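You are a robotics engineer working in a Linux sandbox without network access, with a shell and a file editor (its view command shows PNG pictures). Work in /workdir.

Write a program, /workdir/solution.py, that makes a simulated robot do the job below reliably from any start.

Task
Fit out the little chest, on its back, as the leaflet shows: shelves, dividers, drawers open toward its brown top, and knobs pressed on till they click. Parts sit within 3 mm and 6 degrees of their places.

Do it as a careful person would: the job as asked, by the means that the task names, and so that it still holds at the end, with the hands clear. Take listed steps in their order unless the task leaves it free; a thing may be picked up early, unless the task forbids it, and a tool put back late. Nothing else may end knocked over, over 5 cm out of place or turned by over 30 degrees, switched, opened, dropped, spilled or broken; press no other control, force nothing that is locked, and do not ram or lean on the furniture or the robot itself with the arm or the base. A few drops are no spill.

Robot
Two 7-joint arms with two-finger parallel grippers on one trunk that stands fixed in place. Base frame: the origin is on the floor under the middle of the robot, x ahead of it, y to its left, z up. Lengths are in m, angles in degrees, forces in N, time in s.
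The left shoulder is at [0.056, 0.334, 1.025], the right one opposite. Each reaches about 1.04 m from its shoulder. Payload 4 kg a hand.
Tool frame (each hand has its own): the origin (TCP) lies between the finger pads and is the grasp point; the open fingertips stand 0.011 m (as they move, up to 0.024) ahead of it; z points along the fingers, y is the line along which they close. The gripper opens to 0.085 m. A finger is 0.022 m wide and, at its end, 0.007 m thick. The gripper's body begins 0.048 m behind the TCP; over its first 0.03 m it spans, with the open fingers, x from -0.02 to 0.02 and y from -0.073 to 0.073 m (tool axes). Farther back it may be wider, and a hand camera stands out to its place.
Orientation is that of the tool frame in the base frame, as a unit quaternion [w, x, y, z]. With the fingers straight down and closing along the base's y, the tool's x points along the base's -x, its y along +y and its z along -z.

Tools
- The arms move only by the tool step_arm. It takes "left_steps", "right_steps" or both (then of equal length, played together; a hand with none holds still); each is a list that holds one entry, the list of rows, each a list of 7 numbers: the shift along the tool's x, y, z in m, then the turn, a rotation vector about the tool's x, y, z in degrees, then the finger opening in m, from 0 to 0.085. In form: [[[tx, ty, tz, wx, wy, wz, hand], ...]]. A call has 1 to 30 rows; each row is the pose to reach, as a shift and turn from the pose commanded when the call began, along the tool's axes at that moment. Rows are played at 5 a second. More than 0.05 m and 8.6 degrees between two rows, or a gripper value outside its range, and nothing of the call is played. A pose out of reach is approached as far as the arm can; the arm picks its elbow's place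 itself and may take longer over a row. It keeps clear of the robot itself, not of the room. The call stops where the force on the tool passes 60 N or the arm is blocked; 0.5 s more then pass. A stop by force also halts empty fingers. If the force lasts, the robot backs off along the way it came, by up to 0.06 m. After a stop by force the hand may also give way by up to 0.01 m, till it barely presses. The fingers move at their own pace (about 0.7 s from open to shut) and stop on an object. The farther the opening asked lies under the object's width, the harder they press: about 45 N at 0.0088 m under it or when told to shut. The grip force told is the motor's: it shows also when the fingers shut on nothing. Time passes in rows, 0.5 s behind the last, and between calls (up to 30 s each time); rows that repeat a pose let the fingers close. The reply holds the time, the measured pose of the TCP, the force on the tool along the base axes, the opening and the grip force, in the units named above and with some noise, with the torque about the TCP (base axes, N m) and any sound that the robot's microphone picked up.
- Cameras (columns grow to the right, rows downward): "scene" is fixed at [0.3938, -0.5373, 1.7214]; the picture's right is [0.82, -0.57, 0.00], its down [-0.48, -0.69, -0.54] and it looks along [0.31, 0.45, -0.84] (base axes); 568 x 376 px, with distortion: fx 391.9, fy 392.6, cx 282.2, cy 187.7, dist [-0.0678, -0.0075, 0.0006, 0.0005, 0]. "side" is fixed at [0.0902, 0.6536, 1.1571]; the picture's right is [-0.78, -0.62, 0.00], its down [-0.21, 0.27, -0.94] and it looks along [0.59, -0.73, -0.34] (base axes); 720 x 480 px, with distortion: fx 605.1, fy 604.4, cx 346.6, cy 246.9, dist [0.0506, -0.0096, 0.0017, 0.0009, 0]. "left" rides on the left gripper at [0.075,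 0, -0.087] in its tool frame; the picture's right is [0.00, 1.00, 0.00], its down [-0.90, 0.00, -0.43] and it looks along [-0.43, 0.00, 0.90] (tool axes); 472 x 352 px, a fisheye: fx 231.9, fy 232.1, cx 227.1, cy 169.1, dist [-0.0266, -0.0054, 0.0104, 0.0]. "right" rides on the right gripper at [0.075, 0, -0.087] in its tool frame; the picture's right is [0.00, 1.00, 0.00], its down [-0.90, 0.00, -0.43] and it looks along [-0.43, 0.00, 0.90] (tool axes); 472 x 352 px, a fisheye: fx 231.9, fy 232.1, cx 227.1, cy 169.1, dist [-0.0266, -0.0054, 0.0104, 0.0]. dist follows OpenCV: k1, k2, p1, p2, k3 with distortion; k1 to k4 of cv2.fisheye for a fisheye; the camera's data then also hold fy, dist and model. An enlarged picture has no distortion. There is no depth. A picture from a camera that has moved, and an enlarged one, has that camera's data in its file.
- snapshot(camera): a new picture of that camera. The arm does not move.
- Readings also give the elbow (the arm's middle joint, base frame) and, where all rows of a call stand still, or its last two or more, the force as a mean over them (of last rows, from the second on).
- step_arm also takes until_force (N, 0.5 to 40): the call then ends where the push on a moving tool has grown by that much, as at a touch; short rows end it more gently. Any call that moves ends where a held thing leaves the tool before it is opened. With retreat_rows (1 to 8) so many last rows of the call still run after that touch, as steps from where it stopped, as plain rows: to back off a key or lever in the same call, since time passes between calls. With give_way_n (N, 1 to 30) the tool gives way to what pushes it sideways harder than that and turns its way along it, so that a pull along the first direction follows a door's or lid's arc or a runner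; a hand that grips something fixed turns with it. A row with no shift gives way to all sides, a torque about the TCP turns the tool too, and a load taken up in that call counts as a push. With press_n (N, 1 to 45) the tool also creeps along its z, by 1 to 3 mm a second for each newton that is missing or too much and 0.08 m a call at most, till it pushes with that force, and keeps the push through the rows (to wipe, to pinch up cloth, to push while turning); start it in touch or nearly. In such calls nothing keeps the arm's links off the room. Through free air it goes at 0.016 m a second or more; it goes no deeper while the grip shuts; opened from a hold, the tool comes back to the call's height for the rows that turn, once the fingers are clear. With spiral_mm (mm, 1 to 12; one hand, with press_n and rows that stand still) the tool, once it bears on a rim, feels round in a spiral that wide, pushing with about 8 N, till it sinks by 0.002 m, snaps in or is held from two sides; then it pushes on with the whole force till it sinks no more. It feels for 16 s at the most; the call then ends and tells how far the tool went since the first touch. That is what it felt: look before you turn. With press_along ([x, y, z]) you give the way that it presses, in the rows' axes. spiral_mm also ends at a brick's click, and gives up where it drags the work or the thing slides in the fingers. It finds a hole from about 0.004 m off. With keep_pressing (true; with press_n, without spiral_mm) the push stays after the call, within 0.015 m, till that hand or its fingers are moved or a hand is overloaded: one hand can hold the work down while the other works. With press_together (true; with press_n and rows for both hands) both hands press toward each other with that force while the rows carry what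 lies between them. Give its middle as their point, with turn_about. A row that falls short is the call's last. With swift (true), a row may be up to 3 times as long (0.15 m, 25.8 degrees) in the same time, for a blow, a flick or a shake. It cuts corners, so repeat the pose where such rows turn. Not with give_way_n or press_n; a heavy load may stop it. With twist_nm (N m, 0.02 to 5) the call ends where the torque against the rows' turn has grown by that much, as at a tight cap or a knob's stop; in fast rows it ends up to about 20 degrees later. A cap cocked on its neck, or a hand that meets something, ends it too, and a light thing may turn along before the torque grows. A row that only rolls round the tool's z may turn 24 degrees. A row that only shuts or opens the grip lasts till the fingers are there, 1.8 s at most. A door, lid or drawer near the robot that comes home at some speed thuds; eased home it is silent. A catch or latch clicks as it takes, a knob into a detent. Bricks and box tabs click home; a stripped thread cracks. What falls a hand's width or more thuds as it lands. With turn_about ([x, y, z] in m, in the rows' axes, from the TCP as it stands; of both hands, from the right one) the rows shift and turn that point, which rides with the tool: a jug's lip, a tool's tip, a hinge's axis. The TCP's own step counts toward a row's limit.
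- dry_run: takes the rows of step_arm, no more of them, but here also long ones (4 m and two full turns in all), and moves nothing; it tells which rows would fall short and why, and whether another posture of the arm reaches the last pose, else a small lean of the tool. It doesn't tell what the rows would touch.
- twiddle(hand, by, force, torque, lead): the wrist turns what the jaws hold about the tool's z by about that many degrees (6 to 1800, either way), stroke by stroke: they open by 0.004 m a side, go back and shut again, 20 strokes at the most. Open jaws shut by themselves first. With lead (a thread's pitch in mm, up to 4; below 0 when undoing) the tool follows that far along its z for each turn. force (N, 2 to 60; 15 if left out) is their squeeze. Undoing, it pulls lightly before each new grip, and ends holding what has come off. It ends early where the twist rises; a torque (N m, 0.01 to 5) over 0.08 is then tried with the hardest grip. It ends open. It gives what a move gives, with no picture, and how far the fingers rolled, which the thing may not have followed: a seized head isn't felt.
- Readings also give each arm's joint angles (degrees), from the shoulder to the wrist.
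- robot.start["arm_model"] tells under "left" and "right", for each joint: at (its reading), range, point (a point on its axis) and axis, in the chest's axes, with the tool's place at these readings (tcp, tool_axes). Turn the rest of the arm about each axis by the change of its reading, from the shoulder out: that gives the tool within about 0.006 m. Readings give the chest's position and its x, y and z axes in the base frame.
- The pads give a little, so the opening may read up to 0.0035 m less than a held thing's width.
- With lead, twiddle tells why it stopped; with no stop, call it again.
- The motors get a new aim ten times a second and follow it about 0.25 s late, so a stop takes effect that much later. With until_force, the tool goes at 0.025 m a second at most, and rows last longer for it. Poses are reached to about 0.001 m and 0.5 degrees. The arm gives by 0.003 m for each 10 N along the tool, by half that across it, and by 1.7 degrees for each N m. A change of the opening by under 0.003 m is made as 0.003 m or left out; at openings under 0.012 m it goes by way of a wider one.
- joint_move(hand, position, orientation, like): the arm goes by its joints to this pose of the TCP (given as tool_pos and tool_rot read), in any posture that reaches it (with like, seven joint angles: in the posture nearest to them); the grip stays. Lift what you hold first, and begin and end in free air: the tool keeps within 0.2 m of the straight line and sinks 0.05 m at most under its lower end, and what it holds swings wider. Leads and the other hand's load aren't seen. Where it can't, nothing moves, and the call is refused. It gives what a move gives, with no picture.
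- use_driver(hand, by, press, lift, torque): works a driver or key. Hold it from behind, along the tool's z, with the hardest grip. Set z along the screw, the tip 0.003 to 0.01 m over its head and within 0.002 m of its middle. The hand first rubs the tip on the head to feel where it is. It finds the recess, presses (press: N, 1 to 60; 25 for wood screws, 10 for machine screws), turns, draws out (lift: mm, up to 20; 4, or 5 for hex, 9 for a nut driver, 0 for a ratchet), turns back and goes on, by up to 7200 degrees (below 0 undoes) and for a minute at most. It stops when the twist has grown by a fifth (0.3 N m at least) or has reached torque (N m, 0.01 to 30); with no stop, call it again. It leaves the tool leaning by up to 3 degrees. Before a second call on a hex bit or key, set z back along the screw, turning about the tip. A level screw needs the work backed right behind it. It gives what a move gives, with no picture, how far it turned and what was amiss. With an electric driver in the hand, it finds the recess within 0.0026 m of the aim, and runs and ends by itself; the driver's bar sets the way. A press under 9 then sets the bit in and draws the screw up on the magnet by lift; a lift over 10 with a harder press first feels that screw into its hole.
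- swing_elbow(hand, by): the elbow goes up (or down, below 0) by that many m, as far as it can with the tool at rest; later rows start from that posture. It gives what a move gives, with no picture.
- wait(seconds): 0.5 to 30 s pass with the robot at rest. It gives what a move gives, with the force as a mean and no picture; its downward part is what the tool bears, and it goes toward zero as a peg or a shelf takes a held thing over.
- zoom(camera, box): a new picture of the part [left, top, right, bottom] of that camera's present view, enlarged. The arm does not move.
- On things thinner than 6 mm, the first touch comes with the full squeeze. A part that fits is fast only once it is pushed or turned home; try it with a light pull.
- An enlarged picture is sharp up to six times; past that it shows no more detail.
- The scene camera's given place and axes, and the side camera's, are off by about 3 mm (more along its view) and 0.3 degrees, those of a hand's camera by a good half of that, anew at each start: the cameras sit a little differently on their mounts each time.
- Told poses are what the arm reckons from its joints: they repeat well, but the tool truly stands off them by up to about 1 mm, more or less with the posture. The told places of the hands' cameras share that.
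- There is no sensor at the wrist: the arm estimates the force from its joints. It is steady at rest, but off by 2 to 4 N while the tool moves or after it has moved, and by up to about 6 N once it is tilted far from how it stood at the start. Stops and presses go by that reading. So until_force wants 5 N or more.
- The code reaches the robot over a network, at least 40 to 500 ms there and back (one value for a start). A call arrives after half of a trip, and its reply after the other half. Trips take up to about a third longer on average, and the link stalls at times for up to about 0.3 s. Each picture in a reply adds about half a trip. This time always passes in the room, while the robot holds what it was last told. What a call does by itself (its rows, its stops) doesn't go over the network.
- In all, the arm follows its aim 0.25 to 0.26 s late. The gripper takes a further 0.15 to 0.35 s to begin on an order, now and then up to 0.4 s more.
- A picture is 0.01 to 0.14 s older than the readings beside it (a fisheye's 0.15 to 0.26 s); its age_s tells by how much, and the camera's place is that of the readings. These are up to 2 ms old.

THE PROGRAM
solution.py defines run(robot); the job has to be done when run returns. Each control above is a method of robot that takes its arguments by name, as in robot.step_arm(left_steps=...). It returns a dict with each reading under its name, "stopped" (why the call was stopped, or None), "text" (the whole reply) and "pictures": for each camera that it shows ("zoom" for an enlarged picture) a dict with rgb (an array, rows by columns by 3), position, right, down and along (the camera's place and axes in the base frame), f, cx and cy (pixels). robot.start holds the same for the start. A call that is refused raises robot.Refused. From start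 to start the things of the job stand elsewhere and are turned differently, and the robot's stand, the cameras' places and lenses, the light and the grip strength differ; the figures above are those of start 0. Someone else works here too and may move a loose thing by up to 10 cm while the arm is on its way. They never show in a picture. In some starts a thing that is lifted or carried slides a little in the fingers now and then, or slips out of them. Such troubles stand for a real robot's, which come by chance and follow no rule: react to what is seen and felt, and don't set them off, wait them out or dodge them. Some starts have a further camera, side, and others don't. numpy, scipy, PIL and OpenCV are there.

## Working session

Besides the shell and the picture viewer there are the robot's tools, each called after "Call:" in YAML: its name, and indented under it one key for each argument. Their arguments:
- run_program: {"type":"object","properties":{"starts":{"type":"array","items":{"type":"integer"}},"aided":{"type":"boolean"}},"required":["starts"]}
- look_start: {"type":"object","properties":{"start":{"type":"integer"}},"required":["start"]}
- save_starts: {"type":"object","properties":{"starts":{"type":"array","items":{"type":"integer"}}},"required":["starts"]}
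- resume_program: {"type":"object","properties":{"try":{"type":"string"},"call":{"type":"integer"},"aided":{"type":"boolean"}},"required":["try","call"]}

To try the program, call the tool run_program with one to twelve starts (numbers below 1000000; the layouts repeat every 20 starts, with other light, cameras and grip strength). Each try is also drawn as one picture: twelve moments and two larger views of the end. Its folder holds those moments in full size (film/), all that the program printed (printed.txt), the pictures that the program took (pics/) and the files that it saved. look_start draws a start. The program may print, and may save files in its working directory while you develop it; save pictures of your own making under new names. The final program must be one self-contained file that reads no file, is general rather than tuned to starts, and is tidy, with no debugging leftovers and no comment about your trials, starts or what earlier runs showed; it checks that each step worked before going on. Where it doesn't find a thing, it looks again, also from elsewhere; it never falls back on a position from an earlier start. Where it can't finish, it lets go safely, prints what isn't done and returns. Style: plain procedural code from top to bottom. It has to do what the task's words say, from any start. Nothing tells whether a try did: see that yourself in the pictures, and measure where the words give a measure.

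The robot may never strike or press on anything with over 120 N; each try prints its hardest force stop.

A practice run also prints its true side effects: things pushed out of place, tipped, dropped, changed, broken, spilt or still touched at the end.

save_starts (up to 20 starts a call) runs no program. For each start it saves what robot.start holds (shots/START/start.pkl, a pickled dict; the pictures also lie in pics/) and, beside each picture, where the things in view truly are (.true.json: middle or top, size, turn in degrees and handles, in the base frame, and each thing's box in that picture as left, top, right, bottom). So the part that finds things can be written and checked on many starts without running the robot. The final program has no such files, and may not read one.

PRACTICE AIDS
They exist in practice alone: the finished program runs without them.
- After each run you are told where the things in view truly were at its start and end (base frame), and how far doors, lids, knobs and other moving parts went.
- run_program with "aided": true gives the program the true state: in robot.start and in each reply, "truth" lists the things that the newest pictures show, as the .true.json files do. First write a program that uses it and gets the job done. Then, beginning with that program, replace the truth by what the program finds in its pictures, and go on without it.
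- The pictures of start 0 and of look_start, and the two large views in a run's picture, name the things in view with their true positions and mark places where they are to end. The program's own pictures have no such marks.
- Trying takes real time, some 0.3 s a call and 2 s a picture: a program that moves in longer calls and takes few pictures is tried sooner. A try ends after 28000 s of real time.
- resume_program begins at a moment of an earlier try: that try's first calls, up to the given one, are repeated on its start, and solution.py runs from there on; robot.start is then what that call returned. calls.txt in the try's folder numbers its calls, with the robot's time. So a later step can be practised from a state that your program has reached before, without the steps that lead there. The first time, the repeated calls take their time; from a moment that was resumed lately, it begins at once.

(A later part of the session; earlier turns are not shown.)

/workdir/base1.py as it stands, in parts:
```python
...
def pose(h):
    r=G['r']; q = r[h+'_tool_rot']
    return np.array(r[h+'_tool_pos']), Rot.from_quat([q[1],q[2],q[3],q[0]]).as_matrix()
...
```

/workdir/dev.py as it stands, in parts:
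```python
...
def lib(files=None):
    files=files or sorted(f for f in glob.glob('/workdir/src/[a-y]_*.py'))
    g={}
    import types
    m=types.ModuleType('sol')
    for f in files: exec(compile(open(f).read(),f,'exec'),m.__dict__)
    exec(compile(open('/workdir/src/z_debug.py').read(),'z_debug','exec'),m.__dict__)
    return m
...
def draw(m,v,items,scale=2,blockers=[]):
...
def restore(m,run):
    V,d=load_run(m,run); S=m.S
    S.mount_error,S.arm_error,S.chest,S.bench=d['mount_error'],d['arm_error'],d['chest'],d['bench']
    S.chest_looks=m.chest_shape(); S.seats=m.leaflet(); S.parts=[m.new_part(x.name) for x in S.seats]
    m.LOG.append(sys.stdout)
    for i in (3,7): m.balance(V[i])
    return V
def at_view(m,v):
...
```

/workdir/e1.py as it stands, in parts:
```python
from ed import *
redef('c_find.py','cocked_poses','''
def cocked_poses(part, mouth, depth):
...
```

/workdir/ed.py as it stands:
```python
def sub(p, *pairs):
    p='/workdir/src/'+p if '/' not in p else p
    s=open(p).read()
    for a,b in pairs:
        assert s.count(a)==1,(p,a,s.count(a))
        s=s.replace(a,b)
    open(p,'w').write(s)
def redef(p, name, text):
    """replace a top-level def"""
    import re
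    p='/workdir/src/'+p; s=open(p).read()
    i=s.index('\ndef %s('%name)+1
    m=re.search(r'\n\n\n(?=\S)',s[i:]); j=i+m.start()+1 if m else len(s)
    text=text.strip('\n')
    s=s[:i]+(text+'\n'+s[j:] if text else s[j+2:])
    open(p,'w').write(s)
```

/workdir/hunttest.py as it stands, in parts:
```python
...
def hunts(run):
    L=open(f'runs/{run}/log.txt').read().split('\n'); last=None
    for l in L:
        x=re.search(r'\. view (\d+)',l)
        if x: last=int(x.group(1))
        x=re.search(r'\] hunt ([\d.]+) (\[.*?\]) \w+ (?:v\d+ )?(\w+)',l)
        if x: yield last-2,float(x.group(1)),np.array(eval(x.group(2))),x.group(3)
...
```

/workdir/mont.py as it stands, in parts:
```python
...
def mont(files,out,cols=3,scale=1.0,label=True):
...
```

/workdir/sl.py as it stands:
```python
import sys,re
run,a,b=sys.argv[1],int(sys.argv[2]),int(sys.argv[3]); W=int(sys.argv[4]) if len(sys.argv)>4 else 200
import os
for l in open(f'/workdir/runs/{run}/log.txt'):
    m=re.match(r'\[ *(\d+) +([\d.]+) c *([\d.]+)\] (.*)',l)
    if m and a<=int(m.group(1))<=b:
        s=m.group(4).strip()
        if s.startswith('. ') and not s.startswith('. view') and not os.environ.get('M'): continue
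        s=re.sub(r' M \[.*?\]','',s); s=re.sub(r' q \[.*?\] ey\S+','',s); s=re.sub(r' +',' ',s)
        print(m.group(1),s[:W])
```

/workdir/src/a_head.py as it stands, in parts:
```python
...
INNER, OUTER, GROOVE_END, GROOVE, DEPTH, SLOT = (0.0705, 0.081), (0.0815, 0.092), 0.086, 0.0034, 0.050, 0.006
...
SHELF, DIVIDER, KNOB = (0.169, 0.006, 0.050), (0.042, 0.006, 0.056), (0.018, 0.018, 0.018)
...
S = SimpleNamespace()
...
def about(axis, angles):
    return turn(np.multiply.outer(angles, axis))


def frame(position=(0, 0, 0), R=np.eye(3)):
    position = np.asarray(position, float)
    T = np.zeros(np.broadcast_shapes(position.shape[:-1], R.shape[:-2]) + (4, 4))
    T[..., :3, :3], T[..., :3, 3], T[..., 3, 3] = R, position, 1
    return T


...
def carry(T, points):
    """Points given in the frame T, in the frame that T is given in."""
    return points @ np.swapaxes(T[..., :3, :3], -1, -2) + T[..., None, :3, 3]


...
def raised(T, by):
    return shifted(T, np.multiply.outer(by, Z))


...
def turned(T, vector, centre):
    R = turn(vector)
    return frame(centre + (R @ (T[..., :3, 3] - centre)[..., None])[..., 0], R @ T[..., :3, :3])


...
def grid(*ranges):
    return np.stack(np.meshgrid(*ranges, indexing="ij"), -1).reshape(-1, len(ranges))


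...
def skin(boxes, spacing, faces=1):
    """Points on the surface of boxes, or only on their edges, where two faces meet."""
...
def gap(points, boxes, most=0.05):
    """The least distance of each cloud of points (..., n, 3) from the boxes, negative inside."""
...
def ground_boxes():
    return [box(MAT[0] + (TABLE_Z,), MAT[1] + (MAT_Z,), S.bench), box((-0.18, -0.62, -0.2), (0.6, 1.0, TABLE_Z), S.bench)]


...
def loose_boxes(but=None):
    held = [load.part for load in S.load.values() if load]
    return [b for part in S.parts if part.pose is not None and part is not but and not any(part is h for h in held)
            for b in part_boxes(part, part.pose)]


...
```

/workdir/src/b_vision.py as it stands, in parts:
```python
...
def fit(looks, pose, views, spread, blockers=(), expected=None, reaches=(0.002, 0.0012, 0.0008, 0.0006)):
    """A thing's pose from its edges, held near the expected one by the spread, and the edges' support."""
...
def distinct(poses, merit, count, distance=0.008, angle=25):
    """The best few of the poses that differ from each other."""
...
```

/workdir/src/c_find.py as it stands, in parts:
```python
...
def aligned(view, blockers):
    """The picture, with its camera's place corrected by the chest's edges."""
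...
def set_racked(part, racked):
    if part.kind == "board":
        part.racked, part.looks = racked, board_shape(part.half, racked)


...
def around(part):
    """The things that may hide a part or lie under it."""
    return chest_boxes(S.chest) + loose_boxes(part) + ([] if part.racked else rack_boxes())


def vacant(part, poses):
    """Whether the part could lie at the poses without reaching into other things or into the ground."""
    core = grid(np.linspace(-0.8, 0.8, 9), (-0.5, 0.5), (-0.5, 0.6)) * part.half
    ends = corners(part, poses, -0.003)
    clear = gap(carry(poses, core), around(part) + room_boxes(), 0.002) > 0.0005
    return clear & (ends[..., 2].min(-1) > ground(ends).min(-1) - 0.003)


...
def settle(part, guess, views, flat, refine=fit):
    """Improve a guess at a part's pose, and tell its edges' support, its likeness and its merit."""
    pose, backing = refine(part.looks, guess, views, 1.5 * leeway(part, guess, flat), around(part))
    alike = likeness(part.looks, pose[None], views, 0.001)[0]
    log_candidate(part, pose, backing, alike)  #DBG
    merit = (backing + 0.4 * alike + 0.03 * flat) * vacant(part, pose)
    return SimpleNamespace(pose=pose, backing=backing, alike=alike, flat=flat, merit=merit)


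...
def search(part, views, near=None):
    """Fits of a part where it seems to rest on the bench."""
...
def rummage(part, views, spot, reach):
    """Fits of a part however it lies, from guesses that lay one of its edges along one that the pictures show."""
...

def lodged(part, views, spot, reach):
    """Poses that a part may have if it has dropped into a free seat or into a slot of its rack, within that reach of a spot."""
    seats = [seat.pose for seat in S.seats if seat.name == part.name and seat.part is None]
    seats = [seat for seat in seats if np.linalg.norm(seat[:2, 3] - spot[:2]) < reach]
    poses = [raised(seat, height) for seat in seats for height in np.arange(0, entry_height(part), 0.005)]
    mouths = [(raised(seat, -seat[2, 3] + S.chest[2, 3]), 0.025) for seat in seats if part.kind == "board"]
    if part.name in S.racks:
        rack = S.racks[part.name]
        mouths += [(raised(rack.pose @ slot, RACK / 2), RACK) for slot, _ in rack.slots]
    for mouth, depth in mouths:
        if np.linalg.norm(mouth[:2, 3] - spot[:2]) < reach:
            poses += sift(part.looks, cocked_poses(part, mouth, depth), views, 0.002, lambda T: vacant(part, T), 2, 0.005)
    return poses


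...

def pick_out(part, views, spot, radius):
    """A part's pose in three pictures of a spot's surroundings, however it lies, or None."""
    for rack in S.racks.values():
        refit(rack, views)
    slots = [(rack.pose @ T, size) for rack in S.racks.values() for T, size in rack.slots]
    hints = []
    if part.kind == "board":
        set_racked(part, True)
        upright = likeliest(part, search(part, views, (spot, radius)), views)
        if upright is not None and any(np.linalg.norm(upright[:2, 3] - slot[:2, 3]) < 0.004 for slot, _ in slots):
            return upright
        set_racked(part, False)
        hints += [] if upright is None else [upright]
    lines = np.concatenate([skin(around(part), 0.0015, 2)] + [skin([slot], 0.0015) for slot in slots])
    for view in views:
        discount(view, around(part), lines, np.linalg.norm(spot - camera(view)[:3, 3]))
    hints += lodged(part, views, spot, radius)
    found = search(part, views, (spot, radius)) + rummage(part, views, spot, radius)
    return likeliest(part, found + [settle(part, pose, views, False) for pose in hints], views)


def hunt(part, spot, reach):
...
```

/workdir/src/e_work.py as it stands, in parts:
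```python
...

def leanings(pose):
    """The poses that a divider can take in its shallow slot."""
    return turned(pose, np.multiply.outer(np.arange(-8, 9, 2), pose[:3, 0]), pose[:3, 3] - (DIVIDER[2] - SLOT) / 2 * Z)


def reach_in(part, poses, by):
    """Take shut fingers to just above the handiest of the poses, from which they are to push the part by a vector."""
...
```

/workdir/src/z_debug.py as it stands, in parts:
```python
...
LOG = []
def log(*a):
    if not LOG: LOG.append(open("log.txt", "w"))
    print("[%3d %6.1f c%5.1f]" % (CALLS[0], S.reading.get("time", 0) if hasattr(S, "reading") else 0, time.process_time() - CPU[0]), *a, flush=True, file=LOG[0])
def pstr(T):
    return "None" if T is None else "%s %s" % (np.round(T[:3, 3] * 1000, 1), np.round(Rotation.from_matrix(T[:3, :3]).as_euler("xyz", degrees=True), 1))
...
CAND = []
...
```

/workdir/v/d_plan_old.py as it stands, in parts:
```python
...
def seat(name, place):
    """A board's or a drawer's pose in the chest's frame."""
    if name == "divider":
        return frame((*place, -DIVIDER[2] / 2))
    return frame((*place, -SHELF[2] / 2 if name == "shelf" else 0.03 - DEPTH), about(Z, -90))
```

```bash
cd /workdir && cat mark.py | head -20; C=3 python3 mark.py 018_start125 "(0.601,0.082,0.85)" 152 153 154 155 156 157
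```

```text
from dev import *
import os
m=lib(); run=sys.argv[1]; p=np.array(eval(sys.argv[2])); V=restore(m,run); ims=[]
for i in map(int,sys.argv[3:]):
    v=V[i]; r,c,ins=m.pixel_index(v,m.carry(m.inverse(m.camera(v)),p[None]))
    im=v.rgb[:,:,::-1].copy(); cv2.circle(im,(int(c[0]),int(r[0])),22,(0,0,255),1); cv2.putText(im,str(i),(5,20),0,.7,(0,0,255),2); ims.append(im)
mont(ims,'v/a.png',int(os.environ.get('C',3)))
```

View /workdir/v/a.png

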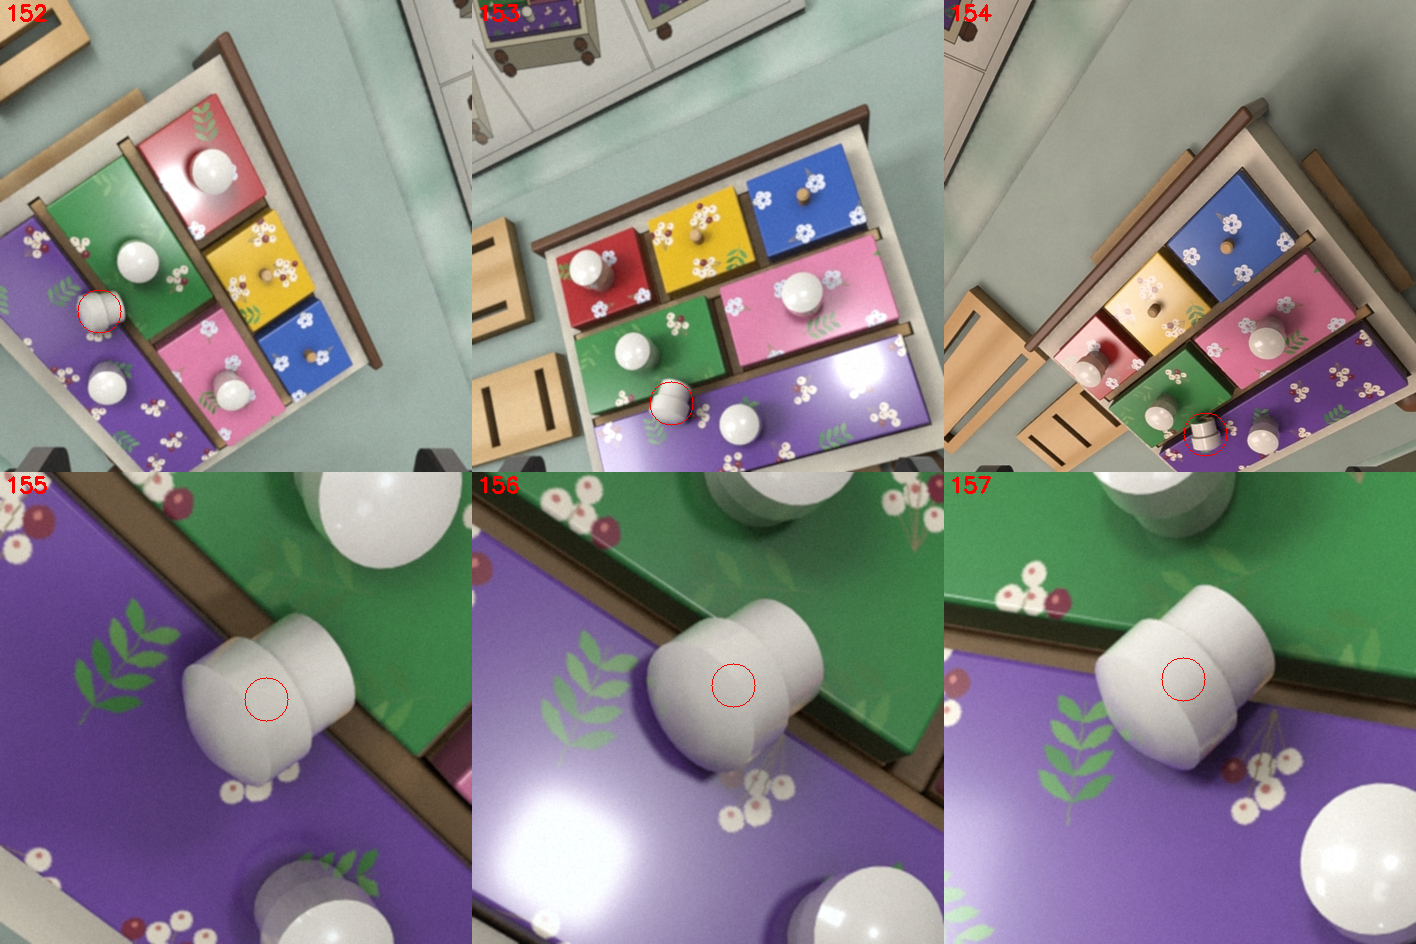

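```bash
cd /workdir && cat > t9.py <<'E'
from dev import *
import os
m=lib(); S=m.S; run='018_start125'; V=restore(m,run); m.LOG[:]=[open(os.devnull,'w')]
for first,reach,spot in [(155,.015,(0.5997, 0.0824, 0.8477)),(152,.1,(0.6789, 0.0495, 0.8011))]:
    spot=np.array(spot); at_view(m,V[first])
    part=[p for p in S.parts if p.name=='knob' and not p.placed and (p.pose is None or np.linalg.norm(p.pose[:3,3]-spot)<.02)][0]; part.pose=None
    views=[m.aligned(v,m.loose_boxes()) for v in V[first:first+3]]
    m.CAND.clear(); pose=m.pick_out(part,views,spot,reach+np.linalg.norm(part.half))
    print(first,m.pstr(pose))
    for c in sorted(m.CAND,key=lambda c:-c[2]-.4*c[3])[:8]: print('  ',np.round(c[1][:3,3]*1000,1),np.round(c[1][:3,2],2),'%.2f %.2f'%c[2:],m.vacant(part,c[1]))
    if first==155:
        best=max(m.CAND,key=lambda c:c[2])[1]
        mont([draw(m,v,[(part.looks,best)],1.2,m.around(part)) for v in views],'v/a.png',3)
        for p in S.parts:
            if p.kind=='drawer': print(p.name,m.pstr(p.pose))
E
python3 t9.py
```

```text
155 [600.9  82.2 850.2] [  65.2   -9.3 -110.3]
   [600.9  82.2 850.2] [-0.83  0.38  0.41] 0.60 0.52 True
   [600.9  82.2 850.1] [-0.82  0.38  0.42] 0.60 0.52 True
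   [599.4  82.2 846.9] [-0.    0.13  0.99] 0.50 0.63 False
   [599.2  82.1 847.1] [0.06 0.22 0.97] 0.49 0.64 False
   [599.1  82.1 847.4] [0.08 0.24 0.97] 0.48 0.65 False
   [599.3  82.  847.2] [0.02 0.18 0.98] 0.47 0.65 False
   [599.2  82.  847.2] [0.05 0.28 0.96] 0.48 0.61 False
   [599.6  83.1 847.3] [-0.09 -0.16  0.98] 0.48 0.61 False
red [679.4 106.1 811.6] [  0.7  -0.3 -89.9]
yellow [677.8  49.4 812.4] [-0.5  0.5 90.1]
blue [678.8  -6.2 811.9] [  0.3  -0.3 -89.7]
green [629.7  91.8 811.7] [  0.5  -0.  -90. ]
pink [630.6   7.5 812. ] [  0.9  -0.1 -89.9]
purple [581.4  50.6 812.3] [  0.7  -0.2 -89.9]
152 [599.8  82.6 848.4] [ -5.7   9.2 -85.5]
   [599.4  82.5 847.7] [ 0.18 -0.07  0.98] 0.53 0.39 False
   [599.8  82.6 848.4] [ 0.11 -0.15  0.98] 0.53 0.38 True
   [599.8  82.3 848.5] [ 0.11 -0.13  0.99] 0.53 0.37 True
   [599.7  82.3 847.7] [ 0.13 -0.04  0.99] 0.53 0.37 True
   [599.8  82.6 848.2] [ 0.09 -0.18  0.98] 0.53 0.37 False
   [599.6  82.3 847.7] [ 0.14 -0.03  0.99] 0.53 0.35 True
   [598.8  82.  847.5] [0.28 0.1  0.95] 0.52 0.38 False
   [599.9  82.9 847. ] [-0.   -0.29  0.96] 0.52 0.35 False
```

View /workdir/v/a.png

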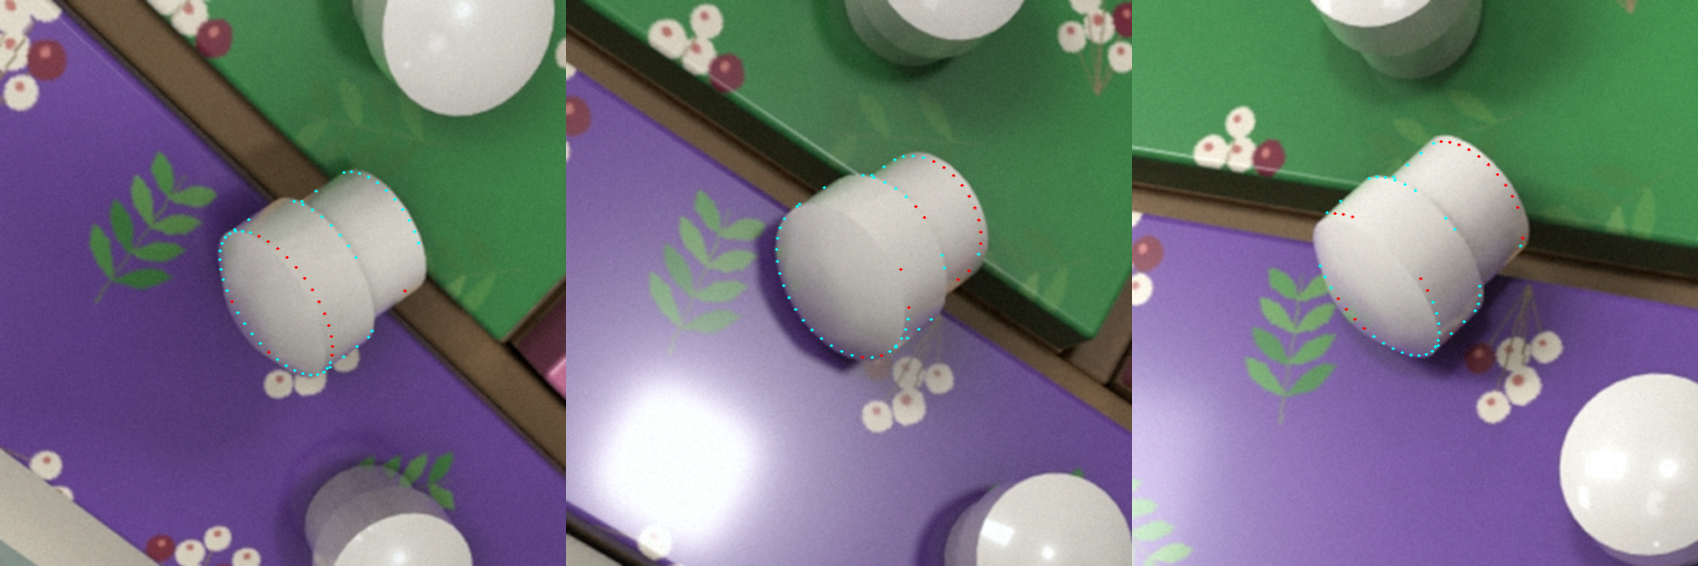

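```bash
cd /workdir && python3 - <<'E'
from ed import *
sub('c_find.py', ('''    core = grid(np.linspace(-0.8, 0.8, 9), (-0.5, 0.5), (-0.5, 0.6)) * part.half
''','''    length = 0.5 if part.kind == "knob" else 0.8
    core = grid(np.linspace(-length, length, 9), (-0.5, 0.5), (-0.5, 0.6)) * part.half
'''),
('''    hints += lodged(part, views, spot, radius)
    found = search(part, views, (spot, radius)) + rummage(part, views, spot, radius)
''','''    hints += lodged(part, views, spot, radius)
    found = search(part, views, (spot, radius)) + rummage(part, views, spot, radius)
    if part.kind == "knob" and found:
        hints += tumbled(part, max(found, key=lambda f: f.backing + f.alike).pose, views)
'''),
('''def pick_out(part''','''def tumbled(part, pose, views):
    """The likeliest poses of a knob near a given one, with its axis pointing any way."""
    angles = grid(np.arange(0, 360, 30), np.arange(15, 180, 25))
    starts = frame(pose[:3, 3], about(Z, angles[:, 0]) @ about(Y, angles[:, 1]))
    fits = [fit(part.looks, start, views, (0.003,) * 3 + (15,) * 3, around(part), reaches=(0.003, 0.0015, 0.0008)) for start in starts]
    poses, backings = map(np.array, zip(*fits))
    return distinct(poses, backings, 4, 0.002, 180)


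def pick_out(part'''))
E
cat > t9.py <<'E'
from dev import *
import os
from hunttest import hunts
m=lib(); S=m.S
for run in sys.argv[1:]:
  V=restore(m,run); m.LOG[:]=[open(os.devnull,'w')]
  for first,reach,spot,name in hunts(run):
    if name!='knob' or (reach>.02 and not os.environ.get('ALL')): continue
    at_view(m,V[first]); C=[p for p in S.parts if p.name=='knob' and not p.placed]
    part=min(C,key=lambda p: 0 if p.pose is None else np.linalg.norm(p.pose[:3,3]-spot)); part.pose=None
    views=[m.aligned(v,m.loose_boxes()) for v in V[first:first+3]]
    m.CAND.clear(); t=time.process_time(); pose=m.pick_out(part,views,spot,reach+np.linalg.norm(part.half))
    own=[c for c in m.CAND if pose is not None and np.allclose(c[1],pose)]
    top=max(m.CAND,key=lambda c:c[2],default=None)
    print(run[-6:],first,reach,pose is not None and (np.round(pose[:3,3]*1000,1),np.round(pose[:3,2],2)),own and '%.2f/%.2f'%own[0][2:],'top',top and '%.2f/%.2f'%top[2:],'%.0fs'%(time.process_time()-t),flush=True)
    for v in views: v.maps={}; v.known_edges*=0; v.known_faces=v.known_faces*0
E
python3 t9.py 018_start125 018_start121 018_start132 | sed 's/array//g'
```

```text
art125 155 0.015 (([600.9,  82.2, 850.2]), ([-0.83,  0.38,  0.4 ])) 0.61/0.51 top 0.61/0.51 13s
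art125 197 0.015 False [] top None 4s
art125 206 0.015 (([851.4, 211.6, 836.1]), ([ 0.96, -0.17,  0.21])) 0.58/0.76 top 0.58/0.76 13s
art125 210 0.015 False [] top 0.51/0.65 13s
art125 236 0.015 (([601. ,  81.8, 850. ]), ([-0.83,  0.4 ,  0.39])) 0.61/0.48 top 0.61/0.48 12s
art125 242 0.015 (([600.9,  82. , 850. ]), ([-0.83,  0.39,  0.39])) 0.61/0.51 top 0.61/0.51 12s
art125 251 0.015 (([600.7,  82.1, 850.5]), ([-0.83,  0.39,  0.4 ])) 0.63/0.52 top 0.63/0.52 12s
art121 130 0.015 (([732.7, -92.6, 852.3]), ([-0.14, -0.25, -0.96])) 0.77/0.98 top 0.77/0.98 13s
art132 176 0.015 (([625.3, -11.4, 850.7]), ([-0.02,  0.01,  1.  ])) 0.78/0.92 top 0.79/0.90 12s
```

```bash
cd /workdir && C=3 python3 mark.py 018_start125 "(0.8514,0.2116,0.8361)" 206 207 208
```

```text
(no output)
```

View /workdir/v/a.png

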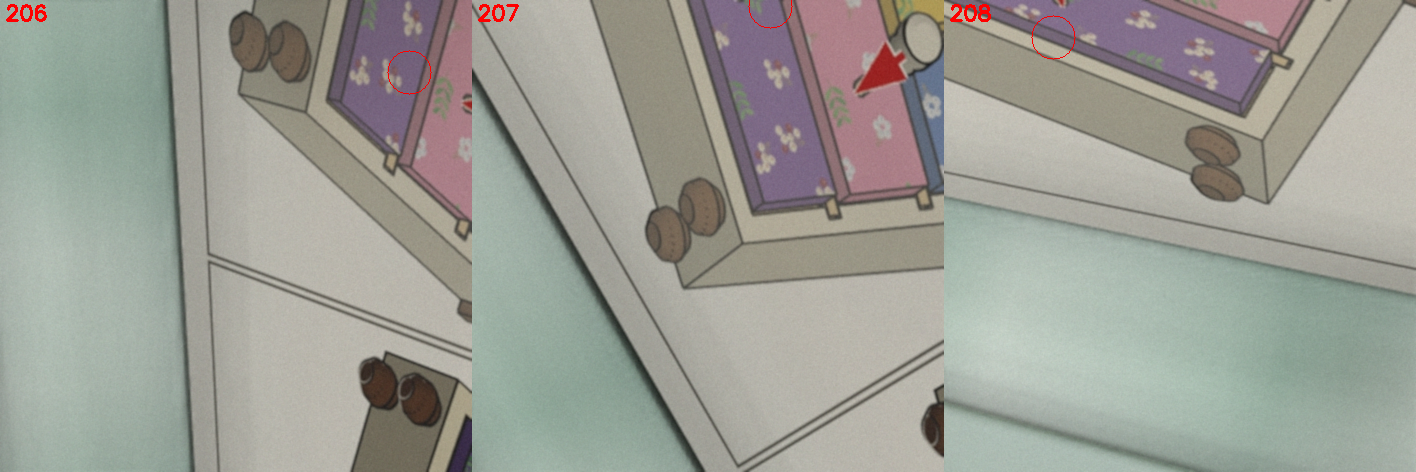

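```bash
cd /workdir && python3 - <<'E'
from ed import *
sub('c_find.py', ('''    merit = (backing + 0.4 * alike + 0.03 * flat) * vacant(part, pose)
''','''    borne = gap(carry(pose, skin([(np.eye(4), part.half)], 0.006)), around(part) + ground_boxes()) < 0.006
    merit = (backing + 0.4 * alike + 0.03 * flat) * vacant(part, pose) * borne
'''))
E
cat > regress.py <<'E'
from dev import *
import os,re
m=lib(); S=m.S
def hunts(run):
    last=None
    for l in open(f'runs/{run}/log.txt').read().split('\n'):
        x=re.search(r'\. view (\d+)',l)
        if x: last=int(x.group(1))
        x=re.search(r'\] hunt ([\d.]+) (\[.*?\]) \w+ (?:v\d+ )?(\w+) (None|\[.*?\])',l)
        if x: yield last-2,float(x.group(1)),np.array(eval(x.group(2))),x.group(3),None if x.group(4)=='None' else np.array(x.group(4)[1:-1].split(),float)
for run in sys.argv[1:]:
  V=restore(m,run); m.LOG[:]=[open(os.devnull,'w')]; out=[]
  for first,reach,spot,name,was in hunts(run):
    if reach==.13 and was is None: continue
    at_view(m,V[first]); C=[p for p in S.parts if p.name==name and not p.placed]
    part=min(C,key=lambda p: 0 if p.pose is None else np.linalg.norm(p.pose[:3,3]-spot)); m.set_racked(part,False); part.pose=None
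    views=[m.aligned(v,m.loose_boxes()) for v in V[first:first+3]]
    m.CAND.clear(); pose=m.pick_out(part,views,spot,reach+np.linalg.norm(part.half))
    now=None if pose is None else pose[:3,3]*1000
    same=(was is None and now is None) or (was is not None and now is not None and np.linalg.norm(was-now)<2.5)
    out.append('=' if same else f'\n   {first} {name} {reach} was {was} now {None if now is None else np.round(now,1)} ')
    for v in views: v.maps={}; v.known_edges*=0; v.known_faces=v.known_faces*0
  print(run,''.join(out),flush=True)
E
export OMP_NUM_THREADS=1; (python3 regress.py 018_start125 018_start121 018_start124 018_start127 018_start130 018_start120 018_start135 > v/r1.txt 2>&1 &) ; timeout 570 python3 regress.py 018_start132 018_start137 018_start122 018_start134 > v/r2.txt 2>&1; cat v/r1.txt v/r2.txt
```

```text
018_start125 ====
   152 knob 0.1 was [599.7  82.4 847.7] now [600.7  81.7 850.3] 
   155 knob 0.015 was None now [600.9  82.2 850.2] ==
   194 knob 0.13 was [832.3 -21.3 812.3] now None ==
   203 knob 0.2 was [833.8 190.7 829.2] now None 
   206 knob 0.015 was [841.3 217.2 843. ] now None =====
   236 knob 0.015 was None now [601.   81.8 850. ] =
   242 knob 0.015 was None now [600.9  82.  850. ] ==
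   251 knob 0.015 was None now [600.7  82.1 850.5] 
018_start121 ======
018_start124 ==
018_start127 ==
018_start132 ==
   31 divider 0.1 was [629.2  -3.6 801.9] now [629.6  -3.1 808.9] 
   34 divider 0.015 was [629.2  -3.7 801.6] now [630.8  -5.2 808.5] =====
018_start137 ==
018_start122 ========
018_start134 =====
   68 red 0.015 was [683.2 105.8 843.5] now [685.  110.6 843.1] ======
```

```bash
cd /workdir && cat v/r1.txt | tail -3; cat > t9.py <<'E'
from dev import *
import os
for src in ('src_v13','src'):
  m=lib(sorted(glob.glob(f'/workdir/{src}/[a-y]_*.py'))); S=m.S
  for run,first,reach,spot,name in [('018_start132',34,.015,(.6292,-.0036,.8019),'divider'),('018_start134',68,.015,(.683,.106,.8435),'red')]:
    V=restore(m,run); m.LOG[:]=[open(os.devnull,'w')]; spot=np.array(spot); at_view(m,V[first])
    C=[p for p in S.parts if p.name==name and not p.placed]
    part=min(C,key=lambda p: 0 if p.pose is None else np.linalg.norm(p.pose[:3,3]-spot)); m.set_racked(part,False); part.pose=None
    views=[m.aligned(v,m.loose_boxes()) for v in V[first:first+3]]
    m.CAND.clear(); pose=m.pick_out(part,views,spot,reach+np.linalg.norm(part.half))
    print(src,first,m.pstr(pose))
    for c in sorted(m.CAND,key=lambda c:-c[2]-.4*c[3])[:4]: print('  ',m.pstr(c[1]),'%.2f %.2f'%c[2:],m.vacant(part,c[1]))
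E
python3 t9.py; python3 sl.py 018_start132 132 147 200 | grep -v "rack\|edge points\|chest \|view"; python3 sl.py 018_start134 267 283 200 | grep -v "rack\|edge points\|chest \|view"
```

```text
018_start121 ======
018_start124 ==
018_start127 ==
src_v13 34 [630.8  -5.2 808.5] [-91.7  80.6  88.3]
   [630.8  -5.2 808.5] [-91.7  80.6  88.3] 0.64 0.34 True
   [629.8  -5.2 808.5] [88.2 80.6 88.2] 0.63 0.34 True
   [629.9  -3.9 808.7] [89.4 76.9 89.4] 0.59 0.34 True
   [635.   -3.8 808.6] [-88.   76.9  91.9] 0.57 0.35 True
src_v13 68 [683.6 105.3 844.5] [-60.9  -4.4 -91.5]
   [683.2 106.9 846. ] [-61.1  -0.5 -90. ] 0.80 0.58 False
   [683.3 106.9 846.1] [-60.7  -0.5 -89.9] 0.78 0.61 False
   [683.5 107.3 846.6] [-60.7   0.5 -89.8] 0.74 0.61 False
   [683.2 106.9 846. ] [60.8  0.5 90.1] 0.67 0.63 False
src 34 [630.8  -5.2 808.5] [-91.7  80.6  88.3]
   [630.8  -5.2 808.5] [-91.7  80.6  88.3] 0.64 0.34 True
   [629.8  -5.2 808.5] [88.2 80.6 88.2] 0.63 0.34 True
   [629.9  -3.9 808.7] [89.4 76.9 89.4] 0.59 0.34 True
   [635.   -3.8 808.6] [-88.   76.9  91.9] 0.57 0.35 True
src 68 [683.6 105.3 844.5] [-60.9  -4.4 -91.5]
   [683.2 106.9 846. ] [-61.1  -0.5 -90. ] 0.80 0.58 False
   [683.3 106.9 846.1] [-60.7  -0.5 -89.9] 0.78 0.61 False
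   [683.5 107.3 846.6] [-60.7   0.5 -89.8] 0.74 0.61 False
   [683.2 106.9 846. ] [60.8  0.5 90.1] 0.67 0.63 False
132 hunt 0.100 [0.6301, 0.0005, 0.8003] True v31 divider [629.2 -3.6 801.9] [10.2 -0.4 0.3] [(0.23, -0.17), (0.32, 0.04), (0.31, 0.06), (0.66, 0.34), (0.91, 0.38), (0.92, 0.39)]
141 hunt 0.015 [0.6292, -0.0036, 0.8019] True v34 divider [629.2 -3.7 801.6] [10.1 0. -0.1] [(0.24, -0.1), (0.28, -0.04), (0.28, -0.04), (0.21, -0.11), (0.27, -0.04), (0.31, -0.03)]
145 best divider [0.51 0.59 0.24 0.3 0.29 0.51 0.51 0.53 0.56 0.8 0.85]
145 seated? divider (-0.62 -3.90 0.18 | 8.13 -0.11 0.10)
145 DONE divider
267 hunt 0.100 [0.6752, 0.1067, 0.8016] True v65 red [684.4 103.7 842.9] [ -0.6 -61.7 -178.9] [(0.2, -0.23), (0.22, -0.28), (0.17, -0.35), (0.58, 0.45), (0.81, 0.53), (0.7, 0.53)]
276 hunt 0.015 [0.6844, 0.1037, 0.8429] True v68 red [683.2 105.8 843.5] [-63.3 -3.6 -90.9] [(0.2, -0.13), (0.18, -0.19), (0.14, -0.14), (0.8, 0.58), (0.45, 0.44), (0.49, 0.4)]
276 JOB red left cost 0 w48 tilt 4,65 STAGE [580. 420. 800.1] [0. 0. 0.]
280 take red backing 0.90 moved (-0.97 -2.61 1.65 | 2.51 0.85 3.52) flat False
```

```bash
cd /workdir && python3 - <<'E'
from ed import *
redef('e_work.py','leanings','')
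sub('c_find.py', ('''def lodged(part, views, spot, reach):''','''def leanings(pose):
    """The poses that a divider can take in its shallow slot."""
    return turned(pose, np.multiply.outer(np.arange(-10, 11, 2), pose[:3, 0]), pose[:3, 3] - (DIVIDER[2] - SLOT) / 2 * Z)


def lodged(part, views, spot, reach):'''),
('''    mouths = [(raised(seat, -seat[2, 3] + S.chest[2, 3]), 0.025) for seat in seats if part.kind == "board"]
''','''    poses += [pose for seat in seats if part.name == "divider" for pose in leanings(seat)[::2]]
    mouths = [(raised(seat, S.chest[2, 3] - seat[2, 3]), 0.025) for seat in seats if part.kind == "board"]
'''))
E
sed -i "s/for src in ('src_v13','src'):/for src in ('src',):/" t9.py; python3 t9.py | head -5; cat v/r1.txt | tail -4; grep -n "def best_fit" -B3 -A12 src/e_work.py | head -30
```

```text
src 34 [629.4  -3.8 801.6] [10.  -0.5 -0.1]
   [629.4  -3.8 801.6] [10.  -0.5 -0.1] 0.90 0.51 True
   [629.9  -3.9 808.7] [89.4 76.9 89.4] 0.59 0.34 True
   [635.   -3.8 808.6] [-88.   76.9  91.9] 0.57 0.35 True
   [629.5  -2.3 801.7] [ 1.  -0.8  0.1] 0.52 0.32 True
018_start130 =
018_start120 
   29 divider 0.1 was None now [730.1  85.5 850.8] ===
018_start135 =
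296-    return sink(hand, raised(seated, spare or -0.001)) < (0.004 if part.name == "divider" else 0.02)
297-
298-
299:def best_fit(part, poses, views, blockers):
300-    """The best of the fits that start from the poses, or None if the part shows at none."""
301-    fits = [fit(part.looks, pose, views, (0.001, 0.001, 0.002, 0.5, 0.5, 0.5), blockers) for pose in poses]
302-    pose, backing = max(fits, key=lambda found: found[1])
303-    log("   best", part.name, np.round([b for _, b in fits], 2))  #DBG
304-    return pose if backing > 0.45 else None
305-
306-
307-def reach_in(part, poses, by):
308-    """Take shut fingers to just above the handiest of the poses, from which they are to push the part by a vector."""
309-    room = pushing_room(poses, by, obstacles(part))
310-    cost = np.array([strain(hand, raised(poses, 0.02)) + 300 * (0.008 - room) + apart(poses, S.aim[hand])[0] for hand in HANDS])
311-    h, k = np.unravel_index(cost.argmin(), cost.shape)
```

```bash
cd /workdir && sed -i 's/^DROP = .*/DROP = 0/' src/z_debug.py && rm -rf src_v14 && cp -r src src_v14 && ./build.sh final && grep -n "log\b\|log_\|DBG\|CALLS\|sys\.\|open(\|pickle\|print(" solution.py | grep -v "np.log"; python3 - <<'E'
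import ast,collections
src=open('/workdir/solution.py').read(); t=ast.parse(src)
loads=collections.Counter(n.id for n in ast.walk(t) if isinstance(n,ast.Name) and isinstance(n.ctx,ast.Load))
top=[n.name for n in t.body if isinstance(n,ast.FunctionDef)]+[x.id for n in t.body if isinstance(n,ast.Assign) for x in ast.walk(n) if isinstance(x,ast.Name) and isinstance(x.ctx,ast.Store)]
print('unused top:',[n for n in top if not loads[n]]); print('dups',[n for n,c in collections.Counter(top).items() if c>1])
import builtins
for f in [n for n in t.body if isinstance(n,ast.FunctionDef)]:
    st={n.id for n in ast.walk(f) if isinstance(n,ast.Name) and isinstance(n.ctx,ast.Store)}|{a.arg for n in ast.walk(f) if isinstance(n,ast.arguments) for a in n.args+([n.vararg] if n.vararg else [])+([n.kwarg] if n.kwarg else [])}|{n.name for n in ast.walk(f) if isinstance(n,(ast.FunctionDef,ast.ExceptHandler)) and n is not f}
    ld={n.id for n in ast.walk(f) if isinstance(n,ast.Name) and isinstance(n.ctx,ast.Load)}
    un=st-ld-{'_'}; und=ld-st-set(top)-set(dir(builtins))-{'np','cv2','Rotation','least_squares','lru_cache','product','SimpleNamespace'}
    sh=st&set(top)
    if un or und or sh: print(f.name,'unused',un,'undefined',und,'shadows',sh)
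print('no doc:',[f.name for f in t.body if isinstance(f,ast.FunctionDef) and not ast.get_docstring(f)])
E
grep -n "#" solution.py | grep -v "^[0-9]*:# ---"
```

```text
2145 solution.py
2138:        print("A call was refused:", refusal)
2145:    print("Not done: " + ", ".join(missing) if missing else "The chest is fitted out.")
unused top: ['run']
dups []
hand_points unused set() undefined set() shadows {'camera'}
posture unused set() undefined set() shadows {'x', 'y'}
tool unused set() undefined set() shadows {'x', 'y'}
straight unused set() undefined set() shadows {'swing'}
swing unused {None} undefined set() shadows {'x', 'y'}
watch_pose unused set() undefined set() shadows {'y', 'sight'}
told_camera unused set() undefined set() shadows {'picture'}
lookout unused set() undefined set() shadows {'sight'}
box_edges unused set() undefined set() shadows {'along'}
box_faces unused set() undefined set() shadows {'level'}
chest_shape unused set() undefined set() shadows {'x', 'y'}
rack_shape unused set() undefined set() shadows {'along'}
paint unused set() undefined set() shadows {'around'}
ridges unused set() undefined set() shadows {'level'}
likeness unused set() undefined set() shadows {'along'}
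edges_seen unused set() undefined set() shadows {'sight', 'along', 'rise'}
rummage unused set() undefined set() shadows {'x', 'y'}
squared unused set() undefined set() shadows {'y'}
new_rack unused set() undefined set() shadows {'y'}
inspect unused set() undefined set() shadows {'along'}
side_grasps unused set() undefined set() shadows {'along'}
meeting unused set() undefined set() shadows {'y'}
plan unused set() undefined set() shadows {'take'}
no doc: ['unit', 'dot', 'about', 'frame', 'inverse', 'shifted', 'raised', 'turned', 'between', 'grid', 'hidden', 'finger_boxes', 'body_boxes', 'hand_at', 'ground_boxes', 'part_boxes', 'rack_boxes', 'loose_boxes', 'tool', 'straight', 'other', 'side_of', 'stand_by', 'wake', 'told_camera', 'ball', 'box_edges', 'chest_shape', 'drawer_shape', 'knob_shape', 'camera', 'hand_boxes', 'nudge', 'gathered', 'new_part', 'set_racked', 'corners', 'side_hands', 'open_for', 'run']
19:# The arms and hands.
24:# The chest (half sizes) and the surfaces under it, from its rim.
31:# The parts, and the leaflet's steps: kind, colour, size, place in the chest.
547:# Middle hue, spread of hue, least and most saturation.
973:# The ways in which parts may rest.
979:# The middles of the patches that cover the bench, from the chest.
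```

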